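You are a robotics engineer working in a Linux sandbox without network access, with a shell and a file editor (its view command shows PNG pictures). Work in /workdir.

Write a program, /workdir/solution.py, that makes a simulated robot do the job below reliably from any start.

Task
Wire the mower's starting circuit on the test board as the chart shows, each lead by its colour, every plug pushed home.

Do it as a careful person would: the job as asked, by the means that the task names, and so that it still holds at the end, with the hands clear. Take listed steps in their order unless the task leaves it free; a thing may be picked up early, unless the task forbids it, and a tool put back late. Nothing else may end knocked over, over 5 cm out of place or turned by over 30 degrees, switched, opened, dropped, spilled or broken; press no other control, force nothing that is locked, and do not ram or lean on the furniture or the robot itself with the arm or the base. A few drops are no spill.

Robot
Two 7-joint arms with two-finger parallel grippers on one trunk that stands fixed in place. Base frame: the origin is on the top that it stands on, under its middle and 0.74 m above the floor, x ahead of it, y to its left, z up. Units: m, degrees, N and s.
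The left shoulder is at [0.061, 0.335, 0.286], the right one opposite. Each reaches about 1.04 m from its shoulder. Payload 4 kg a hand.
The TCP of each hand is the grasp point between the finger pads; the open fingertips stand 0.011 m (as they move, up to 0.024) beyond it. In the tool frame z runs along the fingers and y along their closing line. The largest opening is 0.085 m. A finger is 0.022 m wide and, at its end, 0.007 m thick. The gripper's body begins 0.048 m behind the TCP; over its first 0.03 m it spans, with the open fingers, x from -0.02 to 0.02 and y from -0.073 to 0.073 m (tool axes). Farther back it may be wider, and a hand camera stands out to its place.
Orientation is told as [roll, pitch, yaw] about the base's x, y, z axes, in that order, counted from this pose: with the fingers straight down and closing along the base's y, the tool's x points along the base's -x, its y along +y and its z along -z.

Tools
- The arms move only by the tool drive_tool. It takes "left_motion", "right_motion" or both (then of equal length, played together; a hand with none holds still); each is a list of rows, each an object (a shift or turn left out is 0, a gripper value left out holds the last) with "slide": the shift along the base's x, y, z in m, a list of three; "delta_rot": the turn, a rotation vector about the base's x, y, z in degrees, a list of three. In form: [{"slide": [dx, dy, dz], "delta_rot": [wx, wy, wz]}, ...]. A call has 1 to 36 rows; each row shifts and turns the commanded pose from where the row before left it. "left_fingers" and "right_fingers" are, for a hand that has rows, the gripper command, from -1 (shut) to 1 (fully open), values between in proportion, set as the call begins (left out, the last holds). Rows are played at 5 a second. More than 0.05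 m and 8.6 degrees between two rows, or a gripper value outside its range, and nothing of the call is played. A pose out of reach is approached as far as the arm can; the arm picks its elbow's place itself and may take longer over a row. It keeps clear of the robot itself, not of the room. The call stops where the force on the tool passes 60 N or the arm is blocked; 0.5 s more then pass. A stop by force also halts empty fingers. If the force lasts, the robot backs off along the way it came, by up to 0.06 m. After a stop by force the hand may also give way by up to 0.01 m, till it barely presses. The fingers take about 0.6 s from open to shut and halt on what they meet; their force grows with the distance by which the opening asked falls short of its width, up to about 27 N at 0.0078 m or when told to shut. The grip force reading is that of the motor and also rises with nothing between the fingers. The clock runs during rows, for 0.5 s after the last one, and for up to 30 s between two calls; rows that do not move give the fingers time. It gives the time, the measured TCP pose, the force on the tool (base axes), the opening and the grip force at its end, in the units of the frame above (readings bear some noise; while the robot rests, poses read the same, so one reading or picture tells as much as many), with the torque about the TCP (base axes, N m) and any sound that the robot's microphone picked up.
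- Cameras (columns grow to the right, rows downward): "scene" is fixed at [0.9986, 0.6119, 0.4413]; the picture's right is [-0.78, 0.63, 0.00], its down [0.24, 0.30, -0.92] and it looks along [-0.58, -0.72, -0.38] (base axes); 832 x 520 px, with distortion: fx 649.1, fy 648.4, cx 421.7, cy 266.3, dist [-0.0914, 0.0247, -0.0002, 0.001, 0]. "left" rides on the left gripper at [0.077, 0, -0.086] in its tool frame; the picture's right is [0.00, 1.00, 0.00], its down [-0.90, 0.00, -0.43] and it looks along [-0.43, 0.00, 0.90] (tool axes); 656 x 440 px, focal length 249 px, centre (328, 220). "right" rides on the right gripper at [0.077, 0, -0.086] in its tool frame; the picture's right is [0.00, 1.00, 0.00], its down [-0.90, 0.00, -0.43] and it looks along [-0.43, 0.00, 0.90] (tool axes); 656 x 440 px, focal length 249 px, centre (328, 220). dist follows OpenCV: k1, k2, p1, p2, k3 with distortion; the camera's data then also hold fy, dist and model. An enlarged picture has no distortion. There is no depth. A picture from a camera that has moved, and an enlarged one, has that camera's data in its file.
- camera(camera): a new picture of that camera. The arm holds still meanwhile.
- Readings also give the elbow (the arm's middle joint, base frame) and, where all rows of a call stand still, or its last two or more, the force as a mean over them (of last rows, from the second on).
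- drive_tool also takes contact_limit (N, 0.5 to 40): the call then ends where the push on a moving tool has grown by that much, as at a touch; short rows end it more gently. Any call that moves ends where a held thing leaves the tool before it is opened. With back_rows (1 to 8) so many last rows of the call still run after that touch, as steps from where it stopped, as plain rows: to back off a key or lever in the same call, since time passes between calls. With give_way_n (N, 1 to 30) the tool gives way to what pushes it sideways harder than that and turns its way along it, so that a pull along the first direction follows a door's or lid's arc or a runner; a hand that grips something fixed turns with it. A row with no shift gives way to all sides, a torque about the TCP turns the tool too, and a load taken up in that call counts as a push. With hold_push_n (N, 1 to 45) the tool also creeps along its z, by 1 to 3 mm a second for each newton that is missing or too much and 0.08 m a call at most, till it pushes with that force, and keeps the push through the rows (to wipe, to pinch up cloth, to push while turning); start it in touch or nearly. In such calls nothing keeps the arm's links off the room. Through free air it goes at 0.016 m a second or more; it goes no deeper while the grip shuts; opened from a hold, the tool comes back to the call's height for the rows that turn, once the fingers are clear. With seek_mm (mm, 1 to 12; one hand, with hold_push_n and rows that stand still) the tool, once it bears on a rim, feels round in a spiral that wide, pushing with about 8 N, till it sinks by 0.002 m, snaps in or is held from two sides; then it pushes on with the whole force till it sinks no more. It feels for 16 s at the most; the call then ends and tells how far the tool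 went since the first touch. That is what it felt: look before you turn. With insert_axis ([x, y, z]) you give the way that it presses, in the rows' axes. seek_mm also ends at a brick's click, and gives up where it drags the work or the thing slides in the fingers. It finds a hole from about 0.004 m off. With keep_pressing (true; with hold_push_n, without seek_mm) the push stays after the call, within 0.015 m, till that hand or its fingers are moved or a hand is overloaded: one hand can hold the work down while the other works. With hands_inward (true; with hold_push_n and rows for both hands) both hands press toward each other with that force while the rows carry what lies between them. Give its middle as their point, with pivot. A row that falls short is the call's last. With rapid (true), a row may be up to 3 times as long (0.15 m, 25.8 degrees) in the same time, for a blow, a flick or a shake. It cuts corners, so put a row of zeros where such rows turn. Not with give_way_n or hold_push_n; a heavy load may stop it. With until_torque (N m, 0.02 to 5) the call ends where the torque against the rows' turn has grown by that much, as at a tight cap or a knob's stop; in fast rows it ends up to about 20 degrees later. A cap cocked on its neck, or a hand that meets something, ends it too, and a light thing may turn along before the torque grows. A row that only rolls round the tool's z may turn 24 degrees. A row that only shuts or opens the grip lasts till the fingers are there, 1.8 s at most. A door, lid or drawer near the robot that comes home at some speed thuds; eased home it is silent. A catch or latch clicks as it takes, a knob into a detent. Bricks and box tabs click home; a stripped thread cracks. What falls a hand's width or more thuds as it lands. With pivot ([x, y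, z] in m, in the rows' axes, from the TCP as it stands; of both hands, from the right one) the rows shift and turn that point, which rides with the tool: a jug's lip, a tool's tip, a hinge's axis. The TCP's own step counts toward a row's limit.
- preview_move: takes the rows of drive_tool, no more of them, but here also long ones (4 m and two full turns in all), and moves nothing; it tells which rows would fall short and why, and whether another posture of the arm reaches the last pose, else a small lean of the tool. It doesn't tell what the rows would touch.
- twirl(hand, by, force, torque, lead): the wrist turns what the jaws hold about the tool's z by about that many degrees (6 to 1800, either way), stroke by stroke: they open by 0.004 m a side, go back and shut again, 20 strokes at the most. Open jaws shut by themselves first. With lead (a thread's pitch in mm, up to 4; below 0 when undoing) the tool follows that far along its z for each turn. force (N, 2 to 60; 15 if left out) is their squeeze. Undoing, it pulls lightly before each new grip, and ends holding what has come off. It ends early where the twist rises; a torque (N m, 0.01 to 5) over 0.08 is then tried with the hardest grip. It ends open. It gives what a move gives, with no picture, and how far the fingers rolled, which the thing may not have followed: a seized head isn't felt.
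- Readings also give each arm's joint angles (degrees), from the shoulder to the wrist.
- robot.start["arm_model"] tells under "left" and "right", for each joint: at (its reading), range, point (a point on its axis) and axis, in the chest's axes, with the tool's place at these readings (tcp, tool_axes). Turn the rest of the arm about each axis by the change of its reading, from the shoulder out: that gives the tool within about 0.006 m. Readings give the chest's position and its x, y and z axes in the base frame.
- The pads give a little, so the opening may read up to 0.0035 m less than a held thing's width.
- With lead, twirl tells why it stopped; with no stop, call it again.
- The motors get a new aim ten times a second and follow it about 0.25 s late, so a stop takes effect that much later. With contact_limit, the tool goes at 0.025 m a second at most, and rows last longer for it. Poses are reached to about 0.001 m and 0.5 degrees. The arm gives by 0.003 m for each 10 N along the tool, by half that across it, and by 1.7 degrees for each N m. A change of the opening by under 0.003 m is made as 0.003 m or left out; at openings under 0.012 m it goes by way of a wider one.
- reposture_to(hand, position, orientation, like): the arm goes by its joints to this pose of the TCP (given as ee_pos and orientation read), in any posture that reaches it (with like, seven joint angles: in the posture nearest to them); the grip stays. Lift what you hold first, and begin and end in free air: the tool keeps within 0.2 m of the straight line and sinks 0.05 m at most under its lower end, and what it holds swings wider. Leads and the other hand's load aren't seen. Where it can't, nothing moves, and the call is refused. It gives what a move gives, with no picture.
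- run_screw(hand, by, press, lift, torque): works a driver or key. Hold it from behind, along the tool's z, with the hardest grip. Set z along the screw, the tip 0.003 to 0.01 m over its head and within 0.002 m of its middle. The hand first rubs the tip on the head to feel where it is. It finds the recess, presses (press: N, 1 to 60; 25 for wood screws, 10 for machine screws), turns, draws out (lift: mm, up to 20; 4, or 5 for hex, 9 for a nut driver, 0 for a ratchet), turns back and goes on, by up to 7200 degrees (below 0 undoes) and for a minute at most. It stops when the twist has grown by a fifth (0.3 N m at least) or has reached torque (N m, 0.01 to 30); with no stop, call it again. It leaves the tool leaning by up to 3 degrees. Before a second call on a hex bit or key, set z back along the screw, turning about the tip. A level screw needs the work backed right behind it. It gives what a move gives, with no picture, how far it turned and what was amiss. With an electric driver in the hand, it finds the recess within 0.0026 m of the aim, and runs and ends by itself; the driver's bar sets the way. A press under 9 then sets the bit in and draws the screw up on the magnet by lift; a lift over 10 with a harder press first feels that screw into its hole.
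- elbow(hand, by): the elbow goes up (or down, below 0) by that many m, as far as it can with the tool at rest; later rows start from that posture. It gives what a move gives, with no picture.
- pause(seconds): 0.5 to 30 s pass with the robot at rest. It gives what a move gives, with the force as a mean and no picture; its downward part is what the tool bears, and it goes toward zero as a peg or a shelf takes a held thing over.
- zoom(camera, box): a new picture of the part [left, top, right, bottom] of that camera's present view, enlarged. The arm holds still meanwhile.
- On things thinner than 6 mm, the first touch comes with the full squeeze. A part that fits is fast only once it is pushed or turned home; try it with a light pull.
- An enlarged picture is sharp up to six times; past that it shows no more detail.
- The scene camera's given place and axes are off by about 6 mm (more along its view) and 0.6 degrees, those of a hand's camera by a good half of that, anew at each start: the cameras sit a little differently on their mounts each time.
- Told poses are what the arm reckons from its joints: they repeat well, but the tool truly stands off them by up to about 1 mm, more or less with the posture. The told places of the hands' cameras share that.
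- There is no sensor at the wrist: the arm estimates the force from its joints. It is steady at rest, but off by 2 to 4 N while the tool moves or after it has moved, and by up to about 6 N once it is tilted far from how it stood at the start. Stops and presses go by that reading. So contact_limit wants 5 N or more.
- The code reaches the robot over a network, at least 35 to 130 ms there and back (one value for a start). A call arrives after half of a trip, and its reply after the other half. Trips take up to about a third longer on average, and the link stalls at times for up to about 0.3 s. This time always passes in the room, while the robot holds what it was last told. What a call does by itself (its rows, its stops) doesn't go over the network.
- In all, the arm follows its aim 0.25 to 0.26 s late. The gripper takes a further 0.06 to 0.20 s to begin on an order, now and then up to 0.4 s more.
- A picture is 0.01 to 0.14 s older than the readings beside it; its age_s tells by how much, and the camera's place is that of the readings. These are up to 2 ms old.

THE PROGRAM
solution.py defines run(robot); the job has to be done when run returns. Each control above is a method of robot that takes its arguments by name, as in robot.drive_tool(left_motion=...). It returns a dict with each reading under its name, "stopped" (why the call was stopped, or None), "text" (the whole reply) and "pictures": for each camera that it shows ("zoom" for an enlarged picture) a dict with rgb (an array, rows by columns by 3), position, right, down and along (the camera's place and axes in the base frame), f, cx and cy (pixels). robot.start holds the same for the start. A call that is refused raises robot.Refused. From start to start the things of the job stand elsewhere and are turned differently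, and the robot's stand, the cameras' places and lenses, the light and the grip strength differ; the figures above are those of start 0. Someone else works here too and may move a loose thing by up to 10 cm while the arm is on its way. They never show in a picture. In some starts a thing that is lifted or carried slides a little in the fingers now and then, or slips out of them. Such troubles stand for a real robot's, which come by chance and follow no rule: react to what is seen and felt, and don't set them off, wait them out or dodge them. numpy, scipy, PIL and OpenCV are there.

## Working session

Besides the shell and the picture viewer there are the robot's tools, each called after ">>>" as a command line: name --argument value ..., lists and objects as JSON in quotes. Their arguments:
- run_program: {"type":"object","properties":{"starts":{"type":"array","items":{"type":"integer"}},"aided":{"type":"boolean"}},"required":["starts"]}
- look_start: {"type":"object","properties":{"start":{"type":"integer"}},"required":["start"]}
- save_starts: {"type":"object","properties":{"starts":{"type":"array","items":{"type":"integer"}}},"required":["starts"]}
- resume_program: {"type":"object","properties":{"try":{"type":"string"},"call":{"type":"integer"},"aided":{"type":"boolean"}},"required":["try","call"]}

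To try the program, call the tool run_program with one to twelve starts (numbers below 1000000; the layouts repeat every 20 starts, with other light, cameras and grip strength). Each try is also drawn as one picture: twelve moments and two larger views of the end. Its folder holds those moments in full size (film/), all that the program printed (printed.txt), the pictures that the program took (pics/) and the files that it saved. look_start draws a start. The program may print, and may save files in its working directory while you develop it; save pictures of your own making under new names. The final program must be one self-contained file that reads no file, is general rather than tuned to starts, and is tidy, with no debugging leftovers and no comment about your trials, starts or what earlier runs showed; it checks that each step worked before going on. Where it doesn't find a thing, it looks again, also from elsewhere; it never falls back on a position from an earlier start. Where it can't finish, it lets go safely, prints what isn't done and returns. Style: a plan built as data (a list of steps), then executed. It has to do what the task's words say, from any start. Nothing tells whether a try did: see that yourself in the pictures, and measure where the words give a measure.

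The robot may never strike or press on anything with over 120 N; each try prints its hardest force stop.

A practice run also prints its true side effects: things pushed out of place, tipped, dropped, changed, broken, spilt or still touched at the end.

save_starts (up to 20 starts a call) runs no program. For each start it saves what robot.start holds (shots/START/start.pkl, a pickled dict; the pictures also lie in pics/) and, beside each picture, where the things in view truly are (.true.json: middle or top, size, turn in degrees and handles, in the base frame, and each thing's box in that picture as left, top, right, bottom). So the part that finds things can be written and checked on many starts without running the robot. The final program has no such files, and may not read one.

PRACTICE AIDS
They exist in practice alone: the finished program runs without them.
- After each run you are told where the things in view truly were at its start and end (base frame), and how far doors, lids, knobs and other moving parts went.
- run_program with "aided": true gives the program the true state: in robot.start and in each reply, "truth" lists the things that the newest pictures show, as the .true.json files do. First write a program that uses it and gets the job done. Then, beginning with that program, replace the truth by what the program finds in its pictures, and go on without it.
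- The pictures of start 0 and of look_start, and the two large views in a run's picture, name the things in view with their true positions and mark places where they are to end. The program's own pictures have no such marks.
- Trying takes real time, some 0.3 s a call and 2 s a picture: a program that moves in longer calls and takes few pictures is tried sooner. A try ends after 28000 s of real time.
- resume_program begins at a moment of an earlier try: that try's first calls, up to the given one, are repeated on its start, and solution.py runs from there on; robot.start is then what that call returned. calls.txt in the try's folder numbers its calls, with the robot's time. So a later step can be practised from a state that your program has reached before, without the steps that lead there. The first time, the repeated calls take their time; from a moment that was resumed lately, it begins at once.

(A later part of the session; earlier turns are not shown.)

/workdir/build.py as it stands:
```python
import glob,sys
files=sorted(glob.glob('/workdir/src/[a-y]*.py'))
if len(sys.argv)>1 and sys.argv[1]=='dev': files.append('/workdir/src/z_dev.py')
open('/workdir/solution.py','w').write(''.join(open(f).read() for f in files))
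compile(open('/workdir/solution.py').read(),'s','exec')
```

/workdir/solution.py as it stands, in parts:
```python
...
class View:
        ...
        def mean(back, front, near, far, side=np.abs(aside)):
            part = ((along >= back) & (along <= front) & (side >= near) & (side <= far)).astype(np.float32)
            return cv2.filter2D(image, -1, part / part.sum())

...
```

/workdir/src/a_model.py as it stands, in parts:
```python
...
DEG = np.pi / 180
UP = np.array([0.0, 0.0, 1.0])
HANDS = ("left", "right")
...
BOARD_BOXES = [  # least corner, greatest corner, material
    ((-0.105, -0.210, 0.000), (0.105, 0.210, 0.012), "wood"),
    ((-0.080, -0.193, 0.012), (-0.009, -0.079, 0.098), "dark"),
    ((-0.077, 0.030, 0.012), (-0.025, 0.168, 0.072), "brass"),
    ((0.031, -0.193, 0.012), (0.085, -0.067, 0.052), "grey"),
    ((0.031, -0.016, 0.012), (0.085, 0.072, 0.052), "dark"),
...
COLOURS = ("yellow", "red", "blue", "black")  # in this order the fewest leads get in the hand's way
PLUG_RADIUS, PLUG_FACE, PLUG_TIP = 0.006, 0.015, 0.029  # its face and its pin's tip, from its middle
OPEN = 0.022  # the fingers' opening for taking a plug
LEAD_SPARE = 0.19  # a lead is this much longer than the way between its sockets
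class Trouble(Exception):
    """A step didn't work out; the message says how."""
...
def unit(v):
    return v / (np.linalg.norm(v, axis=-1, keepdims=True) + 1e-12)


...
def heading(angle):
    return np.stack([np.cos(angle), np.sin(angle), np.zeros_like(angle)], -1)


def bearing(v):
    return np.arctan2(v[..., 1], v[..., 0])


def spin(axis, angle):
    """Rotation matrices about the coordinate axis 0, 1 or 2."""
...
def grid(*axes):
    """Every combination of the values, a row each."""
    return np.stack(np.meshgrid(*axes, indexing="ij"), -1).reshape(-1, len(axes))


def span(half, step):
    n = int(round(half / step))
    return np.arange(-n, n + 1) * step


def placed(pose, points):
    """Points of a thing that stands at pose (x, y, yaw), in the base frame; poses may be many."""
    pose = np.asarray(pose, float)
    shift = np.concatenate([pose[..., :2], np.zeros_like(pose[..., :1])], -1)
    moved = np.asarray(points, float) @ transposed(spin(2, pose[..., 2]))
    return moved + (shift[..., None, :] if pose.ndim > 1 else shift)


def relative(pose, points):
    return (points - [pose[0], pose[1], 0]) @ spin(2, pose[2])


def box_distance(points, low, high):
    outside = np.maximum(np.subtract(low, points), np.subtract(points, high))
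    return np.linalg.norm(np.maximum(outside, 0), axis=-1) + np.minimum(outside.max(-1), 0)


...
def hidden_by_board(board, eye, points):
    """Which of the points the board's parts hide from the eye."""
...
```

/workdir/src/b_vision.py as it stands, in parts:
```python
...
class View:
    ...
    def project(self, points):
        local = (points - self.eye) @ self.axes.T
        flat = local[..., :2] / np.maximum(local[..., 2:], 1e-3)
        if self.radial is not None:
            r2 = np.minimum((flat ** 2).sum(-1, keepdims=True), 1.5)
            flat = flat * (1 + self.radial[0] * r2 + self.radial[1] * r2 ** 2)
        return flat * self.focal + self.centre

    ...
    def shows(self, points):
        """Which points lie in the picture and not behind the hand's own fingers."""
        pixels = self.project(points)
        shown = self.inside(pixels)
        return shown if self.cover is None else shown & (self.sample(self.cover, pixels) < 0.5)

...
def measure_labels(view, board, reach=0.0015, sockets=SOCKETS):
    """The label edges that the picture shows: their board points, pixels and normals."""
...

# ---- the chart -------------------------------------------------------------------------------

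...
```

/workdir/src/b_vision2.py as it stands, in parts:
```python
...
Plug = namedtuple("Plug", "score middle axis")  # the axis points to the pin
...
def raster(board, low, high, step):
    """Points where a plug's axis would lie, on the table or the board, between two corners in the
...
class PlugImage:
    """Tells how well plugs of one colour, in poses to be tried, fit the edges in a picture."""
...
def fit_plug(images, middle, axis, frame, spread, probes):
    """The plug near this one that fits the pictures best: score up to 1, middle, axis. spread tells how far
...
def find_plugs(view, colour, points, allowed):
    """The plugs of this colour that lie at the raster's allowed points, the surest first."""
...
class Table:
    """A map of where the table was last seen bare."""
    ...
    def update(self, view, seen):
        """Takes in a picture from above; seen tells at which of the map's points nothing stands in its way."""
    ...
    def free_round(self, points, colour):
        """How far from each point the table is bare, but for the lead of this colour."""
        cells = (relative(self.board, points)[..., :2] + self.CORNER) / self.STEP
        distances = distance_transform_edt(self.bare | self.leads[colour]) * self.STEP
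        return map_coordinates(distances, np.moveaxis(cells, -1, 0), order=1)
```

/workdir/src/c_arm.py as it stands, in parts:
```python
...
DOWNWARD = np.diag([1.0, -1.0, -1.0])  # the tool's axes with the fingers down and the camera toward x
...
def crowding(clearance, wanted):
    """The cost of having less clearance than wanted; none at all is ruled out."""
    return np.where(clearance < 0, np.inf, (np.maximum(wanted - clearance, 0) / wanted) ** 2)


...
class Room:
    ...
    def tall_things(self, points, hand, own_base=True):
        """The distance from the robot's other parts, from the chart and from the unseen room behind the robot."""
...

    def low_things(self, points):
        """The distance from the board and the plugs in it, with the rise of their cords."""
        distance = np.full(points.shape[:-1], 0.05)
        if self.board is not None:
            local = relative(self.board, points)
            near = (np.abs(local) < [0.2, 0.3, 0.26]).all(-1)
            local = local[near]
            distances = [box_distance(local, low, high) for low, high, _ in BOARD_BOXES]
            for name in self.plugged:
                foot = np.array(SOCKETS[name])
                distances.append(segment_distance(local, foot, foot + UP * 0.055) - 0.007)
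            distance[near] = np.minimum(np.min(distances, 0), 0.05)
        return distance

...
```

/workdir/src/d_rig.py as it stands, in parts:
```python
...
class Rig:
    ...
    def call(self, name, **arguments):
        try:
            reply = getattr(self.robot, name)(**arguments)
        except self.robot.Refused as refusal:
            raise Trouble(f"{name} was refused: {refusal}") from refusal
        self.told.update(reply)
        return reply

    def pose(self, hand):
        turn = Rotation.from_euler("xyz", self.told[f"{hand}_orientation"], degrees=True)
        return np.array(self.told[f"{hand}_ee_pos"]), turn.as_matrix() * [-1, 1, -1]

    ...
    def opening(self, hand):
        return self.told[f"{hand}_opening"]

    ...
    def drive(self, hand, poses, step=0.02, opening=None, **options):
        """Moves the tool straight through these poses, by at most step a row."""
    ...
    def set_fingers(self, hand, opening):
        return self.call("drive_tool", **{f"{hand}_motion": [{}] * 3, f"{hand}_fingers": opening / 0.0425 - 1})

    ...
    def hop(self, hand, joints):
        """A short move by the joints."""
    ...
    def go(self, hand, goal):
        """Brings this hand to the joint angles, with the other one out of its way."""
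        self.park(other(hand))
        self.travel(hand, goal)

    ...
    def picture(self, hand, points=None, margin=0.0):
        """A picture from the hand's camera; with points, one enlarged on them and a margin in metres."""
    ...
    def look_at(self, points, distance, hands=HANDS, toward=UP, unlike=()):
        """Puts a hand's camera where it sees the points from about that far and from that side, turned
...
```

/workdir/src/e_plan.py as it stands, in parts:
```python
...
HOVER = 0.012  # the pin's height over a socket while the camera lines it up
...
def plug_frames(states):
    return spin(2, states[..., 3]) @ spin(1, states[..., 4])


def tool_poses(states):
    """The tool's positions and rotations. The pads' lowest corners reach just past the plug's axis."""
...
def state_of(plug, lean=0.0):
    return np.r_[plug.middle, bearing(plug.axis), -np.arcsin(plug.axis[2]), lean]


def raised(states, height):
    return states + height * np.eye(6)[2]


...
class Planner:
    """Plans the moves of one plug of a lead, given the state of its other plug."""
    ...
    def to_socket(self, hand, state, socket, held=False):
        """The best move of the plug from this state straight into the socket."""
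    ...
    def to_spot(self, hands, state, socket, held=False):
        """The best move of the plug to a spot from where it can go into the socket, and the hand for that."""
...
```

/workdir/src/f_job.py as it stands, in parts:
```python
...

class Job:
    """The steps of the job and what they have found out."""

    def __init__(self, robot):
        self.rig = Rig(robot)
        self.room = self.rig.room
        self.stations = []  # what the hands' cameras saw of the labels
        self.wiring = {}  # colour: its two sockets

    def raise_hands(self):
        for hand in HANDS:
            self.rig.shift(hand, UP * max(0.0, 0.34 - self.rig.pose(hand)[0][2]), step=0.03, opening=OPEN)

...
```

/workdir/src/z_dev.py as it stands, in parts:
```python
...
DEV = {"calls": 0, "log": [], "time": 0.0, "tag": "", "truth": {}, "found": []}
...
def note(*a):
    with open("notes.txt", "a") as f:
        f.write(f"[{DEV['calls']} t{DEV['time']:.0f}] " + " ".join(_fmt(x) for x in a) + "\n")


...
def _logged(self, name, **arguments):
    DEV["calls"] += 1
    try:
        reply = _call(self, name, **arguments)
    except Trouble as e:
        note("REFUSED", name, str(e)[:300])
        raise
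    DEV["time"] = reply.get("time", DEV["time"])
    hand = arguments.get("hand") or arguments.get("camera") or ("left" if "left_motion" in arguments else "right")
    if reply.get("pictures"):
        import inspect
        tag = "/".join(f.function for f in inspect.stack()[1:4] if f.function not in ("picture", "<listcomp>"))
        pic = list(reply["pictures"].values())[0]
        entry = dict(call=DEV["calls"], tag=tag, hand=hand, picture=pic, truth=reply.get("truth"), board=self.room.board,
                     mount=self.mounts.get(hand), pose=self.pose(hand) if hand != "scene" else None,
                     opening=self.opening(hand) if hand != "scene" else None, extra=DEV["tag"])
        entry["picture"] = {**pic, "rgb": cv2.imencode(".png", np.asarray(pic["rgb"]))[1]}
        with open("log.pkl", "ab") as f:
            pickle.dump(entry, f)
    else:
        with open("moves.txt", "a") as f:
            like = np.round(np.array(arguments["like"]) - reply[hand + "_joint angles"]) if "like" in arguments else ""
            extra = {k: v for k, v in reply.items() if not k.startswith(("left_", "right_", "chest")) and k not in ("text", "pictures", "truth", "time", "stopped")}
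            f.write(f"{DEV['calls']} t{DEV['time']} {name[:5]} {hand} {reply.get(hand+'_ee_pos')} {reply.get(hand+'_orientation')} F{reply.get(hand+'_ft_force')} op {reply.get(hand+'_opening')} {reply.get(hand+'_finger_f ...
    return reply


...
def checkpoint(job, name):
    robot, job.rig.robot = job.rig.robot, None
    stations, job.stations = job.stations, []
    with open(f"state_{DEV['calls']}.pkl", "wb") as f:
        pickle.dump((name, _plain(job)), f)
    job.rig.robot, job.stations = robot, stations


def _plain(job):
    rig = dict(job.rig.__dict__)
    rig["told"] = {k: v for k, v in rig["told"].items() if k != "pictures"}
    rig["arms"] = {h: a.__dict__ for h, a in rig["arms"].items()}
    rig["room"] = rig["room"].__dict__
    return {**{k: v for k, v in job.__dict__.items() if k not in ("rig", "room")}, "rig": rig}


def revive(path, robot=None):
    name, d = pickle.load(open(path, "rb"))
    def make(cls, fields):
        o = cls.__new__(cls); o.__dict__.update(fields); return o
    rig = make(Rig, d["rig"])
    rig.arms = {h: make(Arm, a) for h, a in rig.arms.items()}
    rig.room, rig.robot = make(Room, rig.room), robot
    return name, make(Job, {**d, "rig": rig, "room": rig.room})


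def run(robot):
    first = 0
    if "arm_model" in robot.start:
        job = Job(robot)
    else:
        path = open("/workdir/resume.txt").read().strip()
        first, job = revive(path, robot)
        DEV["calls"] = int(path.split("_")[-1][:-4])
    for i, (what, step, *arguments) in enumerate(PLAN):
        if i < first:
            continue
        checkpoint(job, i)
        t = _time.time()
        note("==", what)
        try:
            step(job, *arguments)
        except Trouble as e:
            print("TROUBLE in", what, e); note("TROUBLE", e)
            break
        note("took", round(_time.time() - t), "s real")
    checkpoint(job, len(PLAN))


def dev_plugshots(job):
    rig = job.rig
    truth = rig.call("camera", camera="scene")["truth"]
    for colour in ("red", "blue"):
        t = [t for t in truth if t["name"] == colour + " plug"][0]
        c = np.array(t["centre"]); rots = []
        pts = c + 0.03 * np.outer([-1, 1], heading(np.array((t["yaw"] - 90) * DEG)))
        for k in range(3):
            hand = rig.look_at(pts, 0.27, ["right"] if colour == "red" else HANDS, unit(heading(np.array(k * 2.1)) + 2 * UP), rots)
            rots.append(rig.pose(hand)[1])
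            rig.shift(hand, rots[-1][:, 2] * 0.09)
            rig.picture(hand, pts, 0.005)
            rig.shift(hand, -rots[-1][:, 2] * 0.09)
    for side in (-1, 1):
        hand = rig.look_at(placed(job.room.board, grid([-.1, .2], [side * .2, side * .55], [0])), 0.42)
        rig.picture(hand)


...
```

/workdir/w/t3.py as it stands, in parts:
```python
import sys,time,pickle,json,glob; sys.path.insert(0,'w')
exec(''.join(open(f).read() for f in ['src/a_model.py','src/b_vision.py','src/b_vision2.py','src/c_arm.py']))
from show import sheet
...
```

View /workdir/w/a.png

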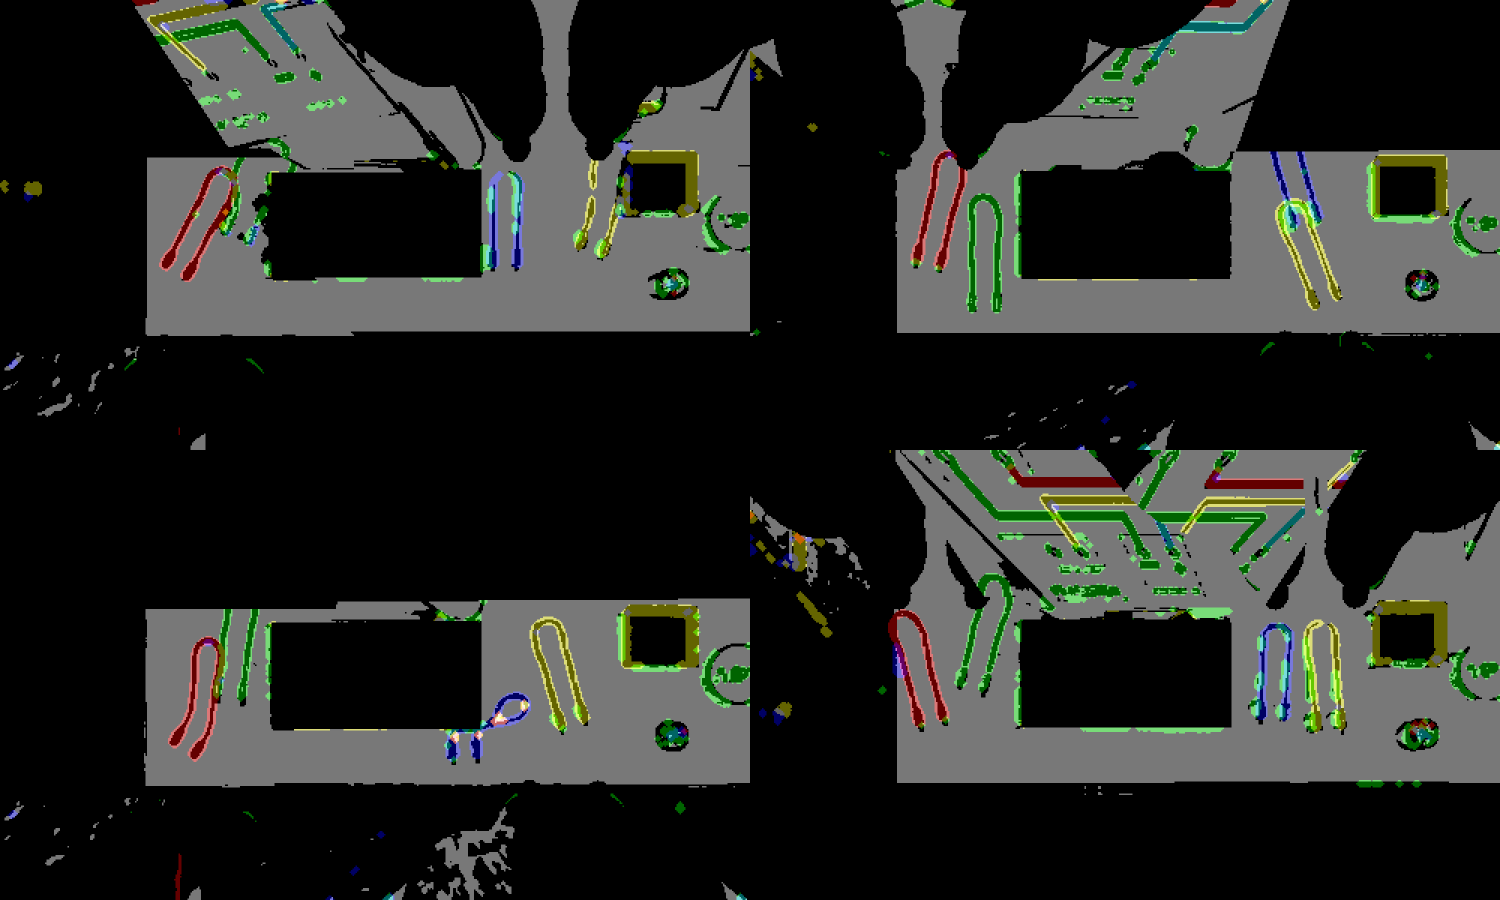

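```bash
cd /workdir && python3 - <<'EOF'
p='src/b_vision.py'; s=open(p).read()
s=s.replace('''# ---- the chart ---''','''def board_shift(view, board):
    """How far the board seems shifted in this picture, because the arm stands a little off its told pose."""
    shift = np.zeros(3)
    for reach in (0.0025, 0.0012):
        view.eye = view.eye - shift
        points, pixels, across = measure_labels(view, board, reach)
        view.eye = view.eye + shift

        def residuals(x):
            miss = ((view.project(placed(board, points) + x) - pixels) * across).sum(-1) / 2
            return np.r_[x / 0.0007, miss / (1 + (miss / 0.5) ** 2) ** 0.35]

        if len(points) > 10:
            shift = least_squares(residuals, shift, x_scale=1e-3).x
    return shift


# ---- the chart ---''')
open(p,'w').write(s)

p='src/b_vision2.py'; s=open(p).read()
s=s.replace('''        distances = distance_transform_edt(self.bare | self.leads[colour]) * self.STEP
''','''        free = self.bare | self.leads[colour]
        _, parts = cv2.connectedComponents(cv2.erode(free.astype(np.uint8), np.ones((3, 3))))
        beside_board = np.unique(parts[box_distance(relative(self.board, self.points), *BOARD_BOXES[0][:2]) < 0.06])
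        distances = distance_transform_edt(free) * self.STEP * np.isin(parts, beside_board[beside_board > 0])
''')
open(p,'w').write(s)

p='src/c_arm.py'; s=open(p).read()
s=s.replace('''    def low_things(''','''    def in_sight(self, view, hand, points):
        """Which of the points the picture shows with neither the board, the chart nor the robot before them."""
        seen = view.shows(points)
        shown = points[seen]
        sights = shown + np.array([0, 0.04, 0.1, 0.2, 0.35, 0.5, 0.65])[:, None, None] * (view.eye - shown)
        seen[seen] = ~hidden_by_board(self.board, view.eye, shown) & (self.tall_things(sights, hand) > 0).all(0)
        return seen

    def low_things(''')
open(p,'w').write(s)

p='src/e_plan.py'; s=open(p).read()
s=s.replace('''def raised(''','''def state_in_hand(position, rotation, lean):
    """The state that belongs to this pose of the tool."""
    frame = rotation @ DOWNWARD @ spin(1, lean)
    state = np.r_[0, 0, 0, bearing(frame[:, 1]) - np.pi / 2, np.arctan2(-frame[2, 0], frame[2, 2]), lean]
    return np.r_[position - tool_poses(state)[0], state[3:]]


def raised(''')
open(p,'w').write(s)

p='src/f_job.py'; s=open(p).read()
s=s.replace('''        self.wiring = {}  # colour: its two sockets
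''','''        self.wiring = {}  # colour: its two sockets
        self.table = None
        self.sightings = {}  # colour: where its loose plugs were last seen
        self.grasp = None  # the hand that is at a plug
''')
s=s.rstrip()+'''

    # ---- finding a lead ----

    def search(self, low, high, colours, toward=UP):
        """Looks at the table between two corners in the board's frame and gives the plugs there, by colour."""
        rig, room, found = self.rig, self.room, {colour: [] for colour in colours}
        place = placed(room.board, grid(*np.linspace(low, high, 4).T, [0.0]))
        hand = rig.look_at(place[room.tall_things(place, "left") > 0], 0.38, toward=toward)
        view = rig.picture(hand)
        steep = np.linalg.norm((self.table.points - view.eye)[..., :2], axis=-1) < 1.3 * view.eye[2]
        self.table.update(view, room.in_sight(view, hand, self.table.points) & steep)
        counts = np.ceil(np.subtract(high, low) / 0.25)
        size = np.subtract(high, low) / counts
        for corner in low + size * grid(*map(np.arange, counts)):
            points = raster(room.board, corner - 0.004, corner + size + 0.004, 0.0015)
            view = rig.picture(hand, points[::20, ::20].reshape(-1, 3), 0.045)
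            allowed = room.in_sight(view, hand, points)
            for colour in colours:
                found[colour] += find_plugs(view, colour, points, allowed)
        for colour in colours:
            found[colour] = dev_check(self, colour, distinct(found[colour]), low, high)
        return found

    def survey_table(self):
        """Maps the table on both sides of the board and notes where the leads lie."""
        self.table = Table(self.room.board)
        for low, high in AREAS[:2]:
            for colour, plugs in self.search(low, high, COLOURS).items():
                self.sightings[colour] = distinct(self.sightings.get(colour, []) + plugs)

    def locate(self, colour, count, attempt):
        """Up to count loose plugs of this colour, sought where they were last seen and then all round."""
        areas, plugs = list(AREAS), []
        if self.sightings.get(colour):
            seen = relative(self.room.board, np.array([plug.middle for plug in self.sightings[colour][:2]]))[:, :2].mean(0)
            areas.sort(key=lambda area: np.linalg.norm(np.mean(area, 0) - seen))
            areas.insert(0, (seen - 0.12, seen + 0.12))
        for low, high in areas:
            toward = unit(UP + 0.5 * min(attempt, 1) * heading(self.room.board[2] + 2.2 * (attempt - 1)))
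            try:
                plugs = distinct(plugs + self.search(low, high, [colour], toward)[colour])
            except Trouble:
                continue
            if len(plugs) >= count:
                break
        if not plugs:
            raise Trouble(f"no loose {colour} plug was found")
        self.sightings[colour] = plugs[:count]
        return plugs[:count]

    # ---- wiring ----

    def wire(self, colour):
        """Puts both plugs of this lead into their sockets."""
        failures = 0
        for _ in range(16):
            free = [name for name in self.wiring[colour] if name not in self.room.plugged]
            if not free:
                return
            dev_checkpoint(self)
            try:
                self.advance(colour, free, failures)
            except Trouble as trouble:
                print(f"{colour} lead: {trouble}")
                note("TROUBLE", trouble)
                failures += 1
                self.let_go()
                if failures > 3: raise
        raise Trouble(f"the {colour} lead couldn't be wired")

    def choose(self, colour, free, plugs):
        """The best next move for the lead, with its planner, its socket and the hand that is to finish it."""
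        room, sockets, tasks = self.room, self.wiring[colour], []
        length = np.linalg.norm(room.socket(sockets[0]) - room.socket(sockets[1])) + LEAD_SPARE
        for plug in plugs:
            others = [state_of(mate) for mate in plugs if mate is not plug]
            others += [np.r_[room.socket(name) + UP * PLUG_FACE, 0, np.pi / 2, 0] for name in sockets if name not in free]
            partner = others[0] if others else None
            socket = min(free, key=lambda name: np.linalg.norm(room.socket(name) - plug.middle))
            hemmed = 0.0 if partner is None else crowding(max(room.low_things(partner[None, :3])[0], 0), 0.05)[()]
            hemmed += np.linalg.norm(plug.middle - room.socket(socket)) * 10
            tasks.append((Planner(self.rig, self.table, colour, length, partner, len(free) == 1), state_of(plug), socket, hemmed))
        options = []
        for planner, state, socket, extra in tasks:
            for hand in HANDS:
                move = planner.to_socket(hand, state, socket)
                options.append((move.cost + extra, move, planner, socket, None))
        if min(option[1].cost for option in options) > 4:
            for planner, state, socket, extra in tasks:
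                move, taker = planner.to_spot(HANDS, state, socket)
                options.append((move.cost + extra + 1.5, move, planner, socket, taker))
        note("options", [(round(float(o[0]), 1), round(float(o[1].cost), 1), o[1].hand, o[4]) for o in options])
        cost, *choice = min(options, key=lambda option: option[0])
        if not np.isfinite(cost):
            raise Trouble("no way was found to handle its plug")
        return choice

    def advance(self, colour, free, attempt):
        """Puts one more plug of the lead into its socket, or lays it where the other hand can do that."""
        move, planner, socket, taker = self.choose(colour, free, self.locate(colour, len(free), attempt))
        note("move", move.hand, socket, taker, move.states[2] / [1, 1, 1, DEG, DEG, DEG], move.states[-1] / [1, 1, 1, DEG, DEG, DEG])
        self.grasp = grasp = Grasp(self.rig, move.hand, colour)
        grasp.take(move)
        if taker is not None:
            move, taker = planner.to_spot([grasp.hand], grasp.state(), socket, held=True)
            note("to spot", move.cost, taker, None if taker is None else move.states[-1] / [1, 1, 1, DEG, DEG, DEG])
            grasp.lay_down(move)
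            if taker != grasp.hand:
                self.sightings[colour] = [grasp.plug()]
                return self.let_go()
            grasp.lean_back()
        move = planner.to_socket(grasp.hand, grasp.state(), socket, held=True)
        note("to socket", move.cost, None if move.hand is None else move.states[-1] / [1, 1, 1, DEG, DEG, DEG])
        grasp.follow(move)
        grasp.insert(socket)
        self.let_go()
        if not grasp.left_seated(socket):
            raise Trouble(f"its plug isn't home in {socket}")
        self.room.plugged.append(socket)
        self.rig.shift(grasp.hand, UP * 0.1)

    def let_go(self):
        if self.grasp is not None:
            grasp, self.grasp = self.grasp, None
            grasp.release()


'''
s=s.replace('''class Job:''','''AREAS = [  # where plugs are sought, as corners in the board's frame: left, right, middle, far left, far right
    ((-0.2, 0.17), (0.25, 0.52)), ((-0.2, -0.52), (0.25, -0.17)), ((-0.2, -0.2), (0.25, 0.2)),
    ((-0.2, 0.5), (0.25, 0.74)), ((-0.2, -0.74), (0.25, -0.5))]


def distinct(plugs):
    """Of the plugs that are sure enough, the best one at each place, the surest first."""
    kept = []
    for plug in sorted(plugs, key=lambda plug: -plug.score):
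        if plug.score > 0.25 and all(np.linalg.norm(plug.middle - better.middle) > 0.015 for better in kept):
            kept.append(plug)
    return kept


class Job:''')
open(p,'w').write(s)
EOF
cat > src/e_touch.py <<'EOF'
# ---------------------------------------------------------------------------------------------
# Handling a plug
# ---------------------------------------------------------------------------------------------

PECKS = np.array([(0, 0), (1, 0), (-1, 0), (2, 0), (-2, 0), (0.5, 1), (0.5, -1), (-0.5, 1), (-0.5, -1),
                  (3, 0), (-3, 0), (1.5, 1), (1.5, -1), (-1.5, 1), (-1.5, -1)]) * 0.0018


def plug_ends(plug):
    return plug.middle + np.outer([-0.022, PLUG_TIP], plug.axis)


class Grasp:
    """One hand's work on one plug."""

    def __init__(self, rig, hand, colour):
        self.rig, self.room, self.hand, self.colour = rig, rig.room, hand, colour
        self.held = None  # the plug in the tool's frame

    def plug(self):
        position, rotation = self.rig.pose(self.hand)
        return Plug(self.held.score, position + rotation @ self.held.middle, rotation @ self.held.axis)

    def state(self):
        return state_in_hand(*self.rig.pose(self.hand), np.arctan2(self.held.axis[2], self.held.axis[0]))

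    def image(self, plug, margin):
        return PlugImage(self.rig.picture(self.hand, plug_ends(plug), margin), self.colour)

    def take(self, move):
        """Looks at the lying plug from close by, grips it and lifts it."""
        rig, hand, state = self.rig, self.hand, move.states[2]
        rig.go(hand, move.joints[0])
        expected = Plug(0, state[:3], plug_frames(state)[:, 0])
        first = self.image(expected, 0.02)
        near = relative(self.room.board, state[:3])[:2]
        points = raster(self.room.board, near - 0.015, near + 0.015, 0.001)
        plugs = [plug for plug in find_plugs(first.view, self.colour, points, True) if plug.axis @ expected.axis > 0.85]
        note("close", [(round(plug.score, 2), plug.middle - state[:3]) for plug in plugs])
        if not plugs or plugs[0].score < 0.2:
            raise Trouble("its plug isn't where it was seen")
        state = np.r_[plugs[0].middle, state[3:]]
        rig.drive(hand, [tool_poses(raised(state, 0.05))])
        plug = fit_plug([first, self.image(plugs[0], 0.008)], *plugs[0][1:], spin(2, bearing(plugs[0].axis)),
                        (0.0015, 0.001, 0.003, 0.04, 0.1), (0.0012, 0.0005, 0.0003))
        dev_compare(self, "lying", plug)
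        state = np.r_[plug.middle[:2], max(plug.middle[2], PLUG_RADIUS), state[3], state_of(plug)[4], state[5]]
        rig.drive(hand, [tool_poses(raised(state, 0.012))])
        rig.drive(hand, [tool_poses(state)], step=0.0015, contact_limit=7)
        self.grip(plug)

    def grip(self, plug):
        """Shuts the fingers on the plug that lies between them and lifts it."""
        rig, hand = self.rig, self.hand
        rig.set_fingers(hand, 0.0)
        position, rotation = rig.pose(hand)
        in_plane = np.array([1, 0, 1])
        self.held = Plug(plug.score, (plug.middle - position) @ rotation * in_plane, unit(plug.axis @ rotation * in_plane))
        if abs(rig.opening(hand) - 0.0118) > 0.0017:
            raise Trouble(f"the fingers shut to {rig.opening(hand):.4f} m, which isn't a plug alone")
        dev_compare(self, "gripped", self.plug())
        rig.shift(hand, UP * 0.04, step=0.01)
        self.measure()

    def measure(self):
        """Makes sure of the plug in the fingers and measures how it sits there."""
        rig, hand, plug = self.rig, self.hand, self.plug()
        if rig.opening(hand) < 0.009:
            self.held = None
            raise Trouble("its plug slipped out of the fingers")
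        position, rotation = rig.pose(hand)
        frame = np.c_[plug.axis, rotation[:, 1], np.cross(plug.axis, rotation[:, 1])]
        plug = fit_plug([self.image(plug, 0.008)], plug.middle, plug.axis, frame,
                        (0.002, 0.0003, 0.0007, 0.008, 0.035), (0.001, 0.0004, 0.0002))
        dev_compare(self, "prior", self.plug())
        dev_compare(self, "in hand", plug)
        self.held = Plug(plug.score, (plug.middle - position) @ rotation, plug.axis @ rotation)

    def follow(self, move):
        """Carries the plug along the move, short of its last state."""
        if not np.isfinite(move.cost):
            raise Trouble("no way was found to carry its plug")
        for joints in move.joints[1:-1]:
            self.rig.hop(self.hand, joints)

    def pose_for(self, middle, axis):
        """The tool's pose, turned least from its present one, that puts the held plug there."""
        rotation = self.rig.pose(self.hand)[1]
        rotation = Rotation.align_vectors(axis, rotation @ self.held.axis)[0].as_matrix() @ rotation
        return middle - rotation @ self.held.middle, rotation

    def lay_down(self, move):
        self.follow(move)
        self.measure()
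        end = move.states[-1]
        self.rig.drive(self.hand, [self.pose_for(end[:3] + UP * 0.012, heading(end[3]))])
        self.rig.drive(self.hand, [self.pose_for(end[:3] + UP * 0.0005, heading(end[3]))], step=0.0015, contact_limit=7)

    def lean_back(self):
        """With the plug on the table and loose between the fingers, leans the hand over its cord and grips again."""
        plug, state = self.plug(), self.state()
        self.rig.set_fingers(self.hand, 0.0165)
        states = np.array([np.r_[plug.middle[:2], PLUG_RADIUS + 0.0005, state[3], 0, lean]
                           for lean in np.linspace(state[5], 45 * DEG, 14)])
        self.rig.drive(self.hand, list(zip(*tool_poses(states))))
        self.grip(Plug(plug.score, np.r_[plug.middle[:2], PLUG_RADIUS], heading(state[3])))

    def insert(self, socket):
        """Lines the plug up over the socket, feels for the hole and pushes the plug home."""
        rig, hand, room = self.rig, self.hand, self.room
        hole = room.socket(socket)
        self.measure()
        rig.drive(hand, [self.pose_for(hole + UP * (PLUG_TIP + HOVER), -UP)])
        shift = board_shift(rig.picture(hand, hole + span(0.06, 0.06)[:, None] * rig.pose(hand)[1][:, 1], 0.02), room.board)
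        note("shift mm", shift * 1000)
        hole = hole + shift
        along = unit(-rig.pose(hand)[1][:, 2] * [1, 1, 0])
        for peck in PECKS:
            aim = hole + peck[0] * along + peck[1] * np.cross(UP, along)
            rig.drive(hand, [self.pose_for(aim + UP * (PLUG_TIP + 0.003), -UP)], step=0.004)
            before = rig.force(hand)
            rig.shift(hand, -UP * 0.009, step=0.0008, contact_limit=7)
            depth = (hole - plug_ends(self.plug())[1])[2]
            note("peck", peck, "depth", depth, rig.force(hand) - before)
            if depth > 0.0035:
                break
            rig.shift(hand, UP * 0.004, step=0.004)
        else:
            raise Trouble(f"the hole of {socket} wasn't found")
        tool_z = rig.pose(hand)[1][:, 2]
        give = 0.00015 * (-UP - tool_z * tool_z[2])  # how far the arm gives for each newton of a push down
        rig.shift(hand, -UP * (PLUG_TIP - PLUG_FACE - depth - 0.003), step=0.0015, contact_limit=30)
        for force in (18, 6, 6, 6, 6):
            reply = rig.shift(hand, give * force, step=0.001)
            note("push", (hole - plug_ends(self.plug())[1])[2], rig.force(hand) - before, reply.get("heard"))
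            if reply.get("heard"):
                break
        rig.shift(hand, -give * max((rig.force(hand) - before)[2], 0), step=0.002)

    def release(self):
        """Opens the fingers and draws the hand back."""
        rig, hand = self.rig, self.hand
        self.held = None
        rig.set_fingers(hand, OPEN)
        rig.shift(hand, -0.035 * rig.pose(hand)[1][:, 2] + 0.015 * UP, step=0.008)

    def left_seated(self, socket):
        """Whether the plug that the hand has just left stands in the socket, pushed home."""
        home = Plug(0, self.room.socket(socket) + UP * PLUG_FACE, -UP)
        image = self.image(home, 0.008)
        plug = fit_plug([image], home.middle, home.axis, np.eye(3)[:, [2, 0, 1]], (0.003, 0.0005, 0.0005, 0.02, 0.02), (0.0015, 0.0005))
        note("seated", plug.score, plug.middle - home.middle)
        dev_compare(self, "seated", home)
        return True


EOF
cat > src/g_run.py <<'EOF'
PLAN = [
    ("raise the hands", Job.raise_hands),
    ("find the board", Job.find_board),
    ("read the chart", Job.study_chart),
    ("calibrate the left camera", Job.calibrate_camera, "left"),
    ("calibrate the right camera", Job.calibrate_camera, "right"),
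    ("survey the table", Job.survey_table),
    *[(f"wire the {colour} lead", Job.wire, colour) for colour in COLOURS],
]


def run(robot):
    job = Job(robot)
    for what, step, *arguments in PLAN:
        step(job, *arguments)
EOF
python3 - <<'EOF'
p='/workdir/src/z_dev.py'; s=open(p).read()
s=s[:s.index('def dev_plugshots')]
s=s.replace('''        checkpoint(job, i)
''','''        DEV["step"] = i
        checkpoint(job, i)
''')
s=s.replace('''    if reply.get("pictures"):
''','''    if reply.get("pictures"):
        DEV["truth"] = reply.get("truth") or []
''')
s=s.replace('''    return {**{k: v for k, v in job.__dict__.items() if k not in ("rig", "room")}, "rig": rig}''','''    d = {**{k: v for k, v in job.__dict__.items() if k not in ("rig", "room")}, "rig": rig}
    d["table"] = job.table and {**job.table.__dict__, "points": None}
    d["sightings"] = {c: [tuple(p) for p in v] for c, v in job.sightings.items()}
    d["grasp"] = None
    return d''')
s=s.replace('''    return name, make(Job''','''    if d.get("table"):
        table = Table(d["table"]["board"]); table.__dict__.update({k: v for k, v in d["table"].items() if v is not None}); d["table"] = table
    d["sightings"] = {c: [Plug(*p) for p in v] for c, v in d.get("sightings", {}).items()}
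    return name, make(Job''')
s=s.replace('''            print("TROUBLE in", what, e); note("TROUBLE", e)
            break
''','''            print("TROUBLE in", what, e); note("TROUBLE", e)
        except Exception:
            print(traceback.format_exc()[-900:]); note(traceback.format_exc())
            break
''')
s+='''def dev_checkpoint(job):
    checkpoint(job, DEV["step"])


def true_plugs(truth, colour):
    out = []
    for t in truth or []:
        if t["name"] == colour + " plug":
            tilt = t.get("tilt", 0) * DEG
            out.append((np.array(t["centre"]), heading(np.array((t["yaw"] - 90) * DEG)) * np.sin(tilt) + UP * np.cos(tilt), t))
    return out


def dev_compare(grasp, what, plug):
    T = true_plugs(DEV["truth"], grasp.colour)
    centre = plug.middle + 0.004 * plug.axis
    extra = ""
    if T:
        c, u, t = min(T, key=lambda t: np.linalg.norm(t[0] - centre))
        y = grasp.rig.pose(grasp.hand)[1][:, 1]
        frame = np.c_[plug.axis, y, np.cross(plug.axis, y)]
        extra = f"err(along,y,w) {np.round((centre - c) @ frame * 1000, 1)} tilt {np.degrees(np.arccos(abs(plug.axis[2]))):.1f} true tilt {t.get('tilt')} yaw {t['yaw']} z {c[2]}"
    note("  ", what, round(float(plug.score), 2), extra)


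def dev_check(job, colour, plugs, low, high):
    """Compares with the truth and puts it in where the search went wrong."""
    if not DEV["truth"]:
        return plugs
    T = true_plugs(job.rig.call("camera", camera="scene")["truth"], colour) if False else None
    note("found", colour, [(round(float(p.score), 2), np.round(relative(job.room.board, p.middle), 3).tolist(), round(float(bearing(p.axis)) / DEG)) for p in plugs])
    return plugs
'''
open(p,'w').write(s)
EOF
python3 build.py dev
```

```text
(no output)
```

>>> run_program --starts '[0,14]' --aided true

```text
start 0: the program ran to its end; ended at 1002 s after 576 calls; force stops 0; side effects: none; picture: runs/014_start0/film.png
truly, at the start (base frame, m): red lead middle [0.424, -0.547, 0.001]; red plug middle [0.546, -0.518, 0.006], turned 115.0 degrees; red plug middle [0.526, -0.475, 0.006], turned 115.0 degrees; blue lead middle [0.338, 0.18, 0.003]; blue plug middle [0.432, 0.141, 0.006], turned 84.0 degrees; blue plug middle [0.437, 0.189, 0.006], turned 84.0 degrees; black lead middle [0.418, -0.359, 0.003]; black plug middle [0.535, -0.403, 0.006], turned 81.0 degrees; black plug middle [0.543, -0.355, 0.006], turned 81.0 degrees; yellow lead middle [0.338, 0.284, 0.003]; yellow plug middle [0.458, 0.276, 0.006], turned 98.0 degrees; yellow plug middle [0.452, 0.324, 0.006], turned 98.0 degrees; wiring chart middle [0.189, 0.011, 0.133], turned 91.0 degrees
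truly, at the end (base frame, m): red lead middle [0.35, -0.126, 0.029]; red plug middle [0.313, -0.003, 0.018], turned -165.0 degrees; blue lead middle [0.413, 0.048, 0.131]; blue plug middle [0.356, 0.046, 0.083], turned 55.0 degrees; blue plug middle [0.466, -0.047, 0.067], turned 92.0 degrees; black lead middle [0.414, -0.222, 0.113]; black plug middle [0.466, -0.093, 0.067], turned 30.0 degrees; black plug middle [0.361, -0.269, 0.114], turned 116.0 degrees; yellow lead middle [0.371, -0.146, 0.153]; yellow plug middle [0.356, -0.046, 0.088], turned 81.0 degrees; yellow plug middle [0.465, -0.188, 0.069], turned -168.0 degrees; wiring chart middle [0.189, 0.011, 0.133], turned 91.0 degrees
red lead: the hole of solenoid IN wasn't found
red lead: no way was found to carry its plug
red lead: no way was found to handle its plug
red lead: no way was found to handle its plug
TROUBLE in wire the red lead no way was found to handle its plug
blue lead: the fingers shut to 0.0000 m, which isn't a plug alone
blue lead: its plug slipped out of the fingers

start 14: the program ran to its end; ended at 837 s after 486 calls; force stops 0; side effects: none; picture: runs/014_start14/film.png
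truly, at the start (base frame, m): red lead middle [0.158, -0.863, 0.003]; red plug middle [0.272, -0.915, 0.006], turned 77.0 degrees; red plug middle [0.283, -0.868, 0.006], turned 77.0 degrees; blue lead middle [0.098, -0.168, 0.003]; blue plug middle [0.204, -0.163, 0.006], turned 106.0 degrees; blue plug middle [0.19, -0.117, 0.006], turned 106.0 degrees; black lead middle [0.246, -0.781, 0.003]; black plug middle [0.368, -0.806, 0.006], turned 89.0 degrees; black plug middle [0.369, -0.758, 0.006], turned 89.0 degrees; yellow lead middle [0.246, -0.144, 0.003]; yellow plug middle [0.364, -0.123, 0.006], turned 112.0 degrees; yellow plug middle [0.347, -0.078, 0.006], turned 112.0 degrees; wiring chart middle [-0.098, -0.599, 0.133], turned 88.0 degrees; rusty rewind spring middle [0.332, 0.09, 0.006], turned 90.0 degrees
truly, at the end (base frame, m): red lead middle [0.136, -0.569, 0.08]; red plug middle [0.088, -0.511, 0.006], turned -173.0 degrees; red plug middle [0.206, -0.553, 0.018], turned -135.0 degrees; blue lead middle [0.216, -0.292, 0.03]; blue plug middle [0.236, -0.411, 0.03], turned 76.0 degrees; blue plug middle [0.339, -0.222, 0.006], turned 112.0 degrees; black lead middle [0.237, -0.618, 0.108]; black plug middle [0.265, -0.493, 0.064], turned 0.0 degrees; black plug middle [0.161, -0.669, 0.114], turned 124.0 degrees; yellow lead middle [0.217, -0.459, 0.084]; yellow plug middle [0.155, -0.446, 0.089], turned 96.0 degrees; yellow plug middle [0.266, -0.588, 0.063], turned 108.0 degrees; wiring chart middle [-0.098, -0.599, 0.133], turned 88.0 degrees
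red lead: the hole of solenoid IN wasn't found
red lead: no way was found to carry its plug
red lead: no way was found to handle its plug
red lead: no way was found to handle its plug
TROUBLE in wire the red lead no way was found to handle its plug
blue lead: the fingers shut to 0.0034 m, which isn't a plug alone
blue lead: the fingers shut to 0.0000 m, which isn't a plug alone
blue lead: its plug isn't where it was seen
blue lead: no way was found to handle its plug
TROUBLE in wire the blue lead no way was found to handle its plug
```

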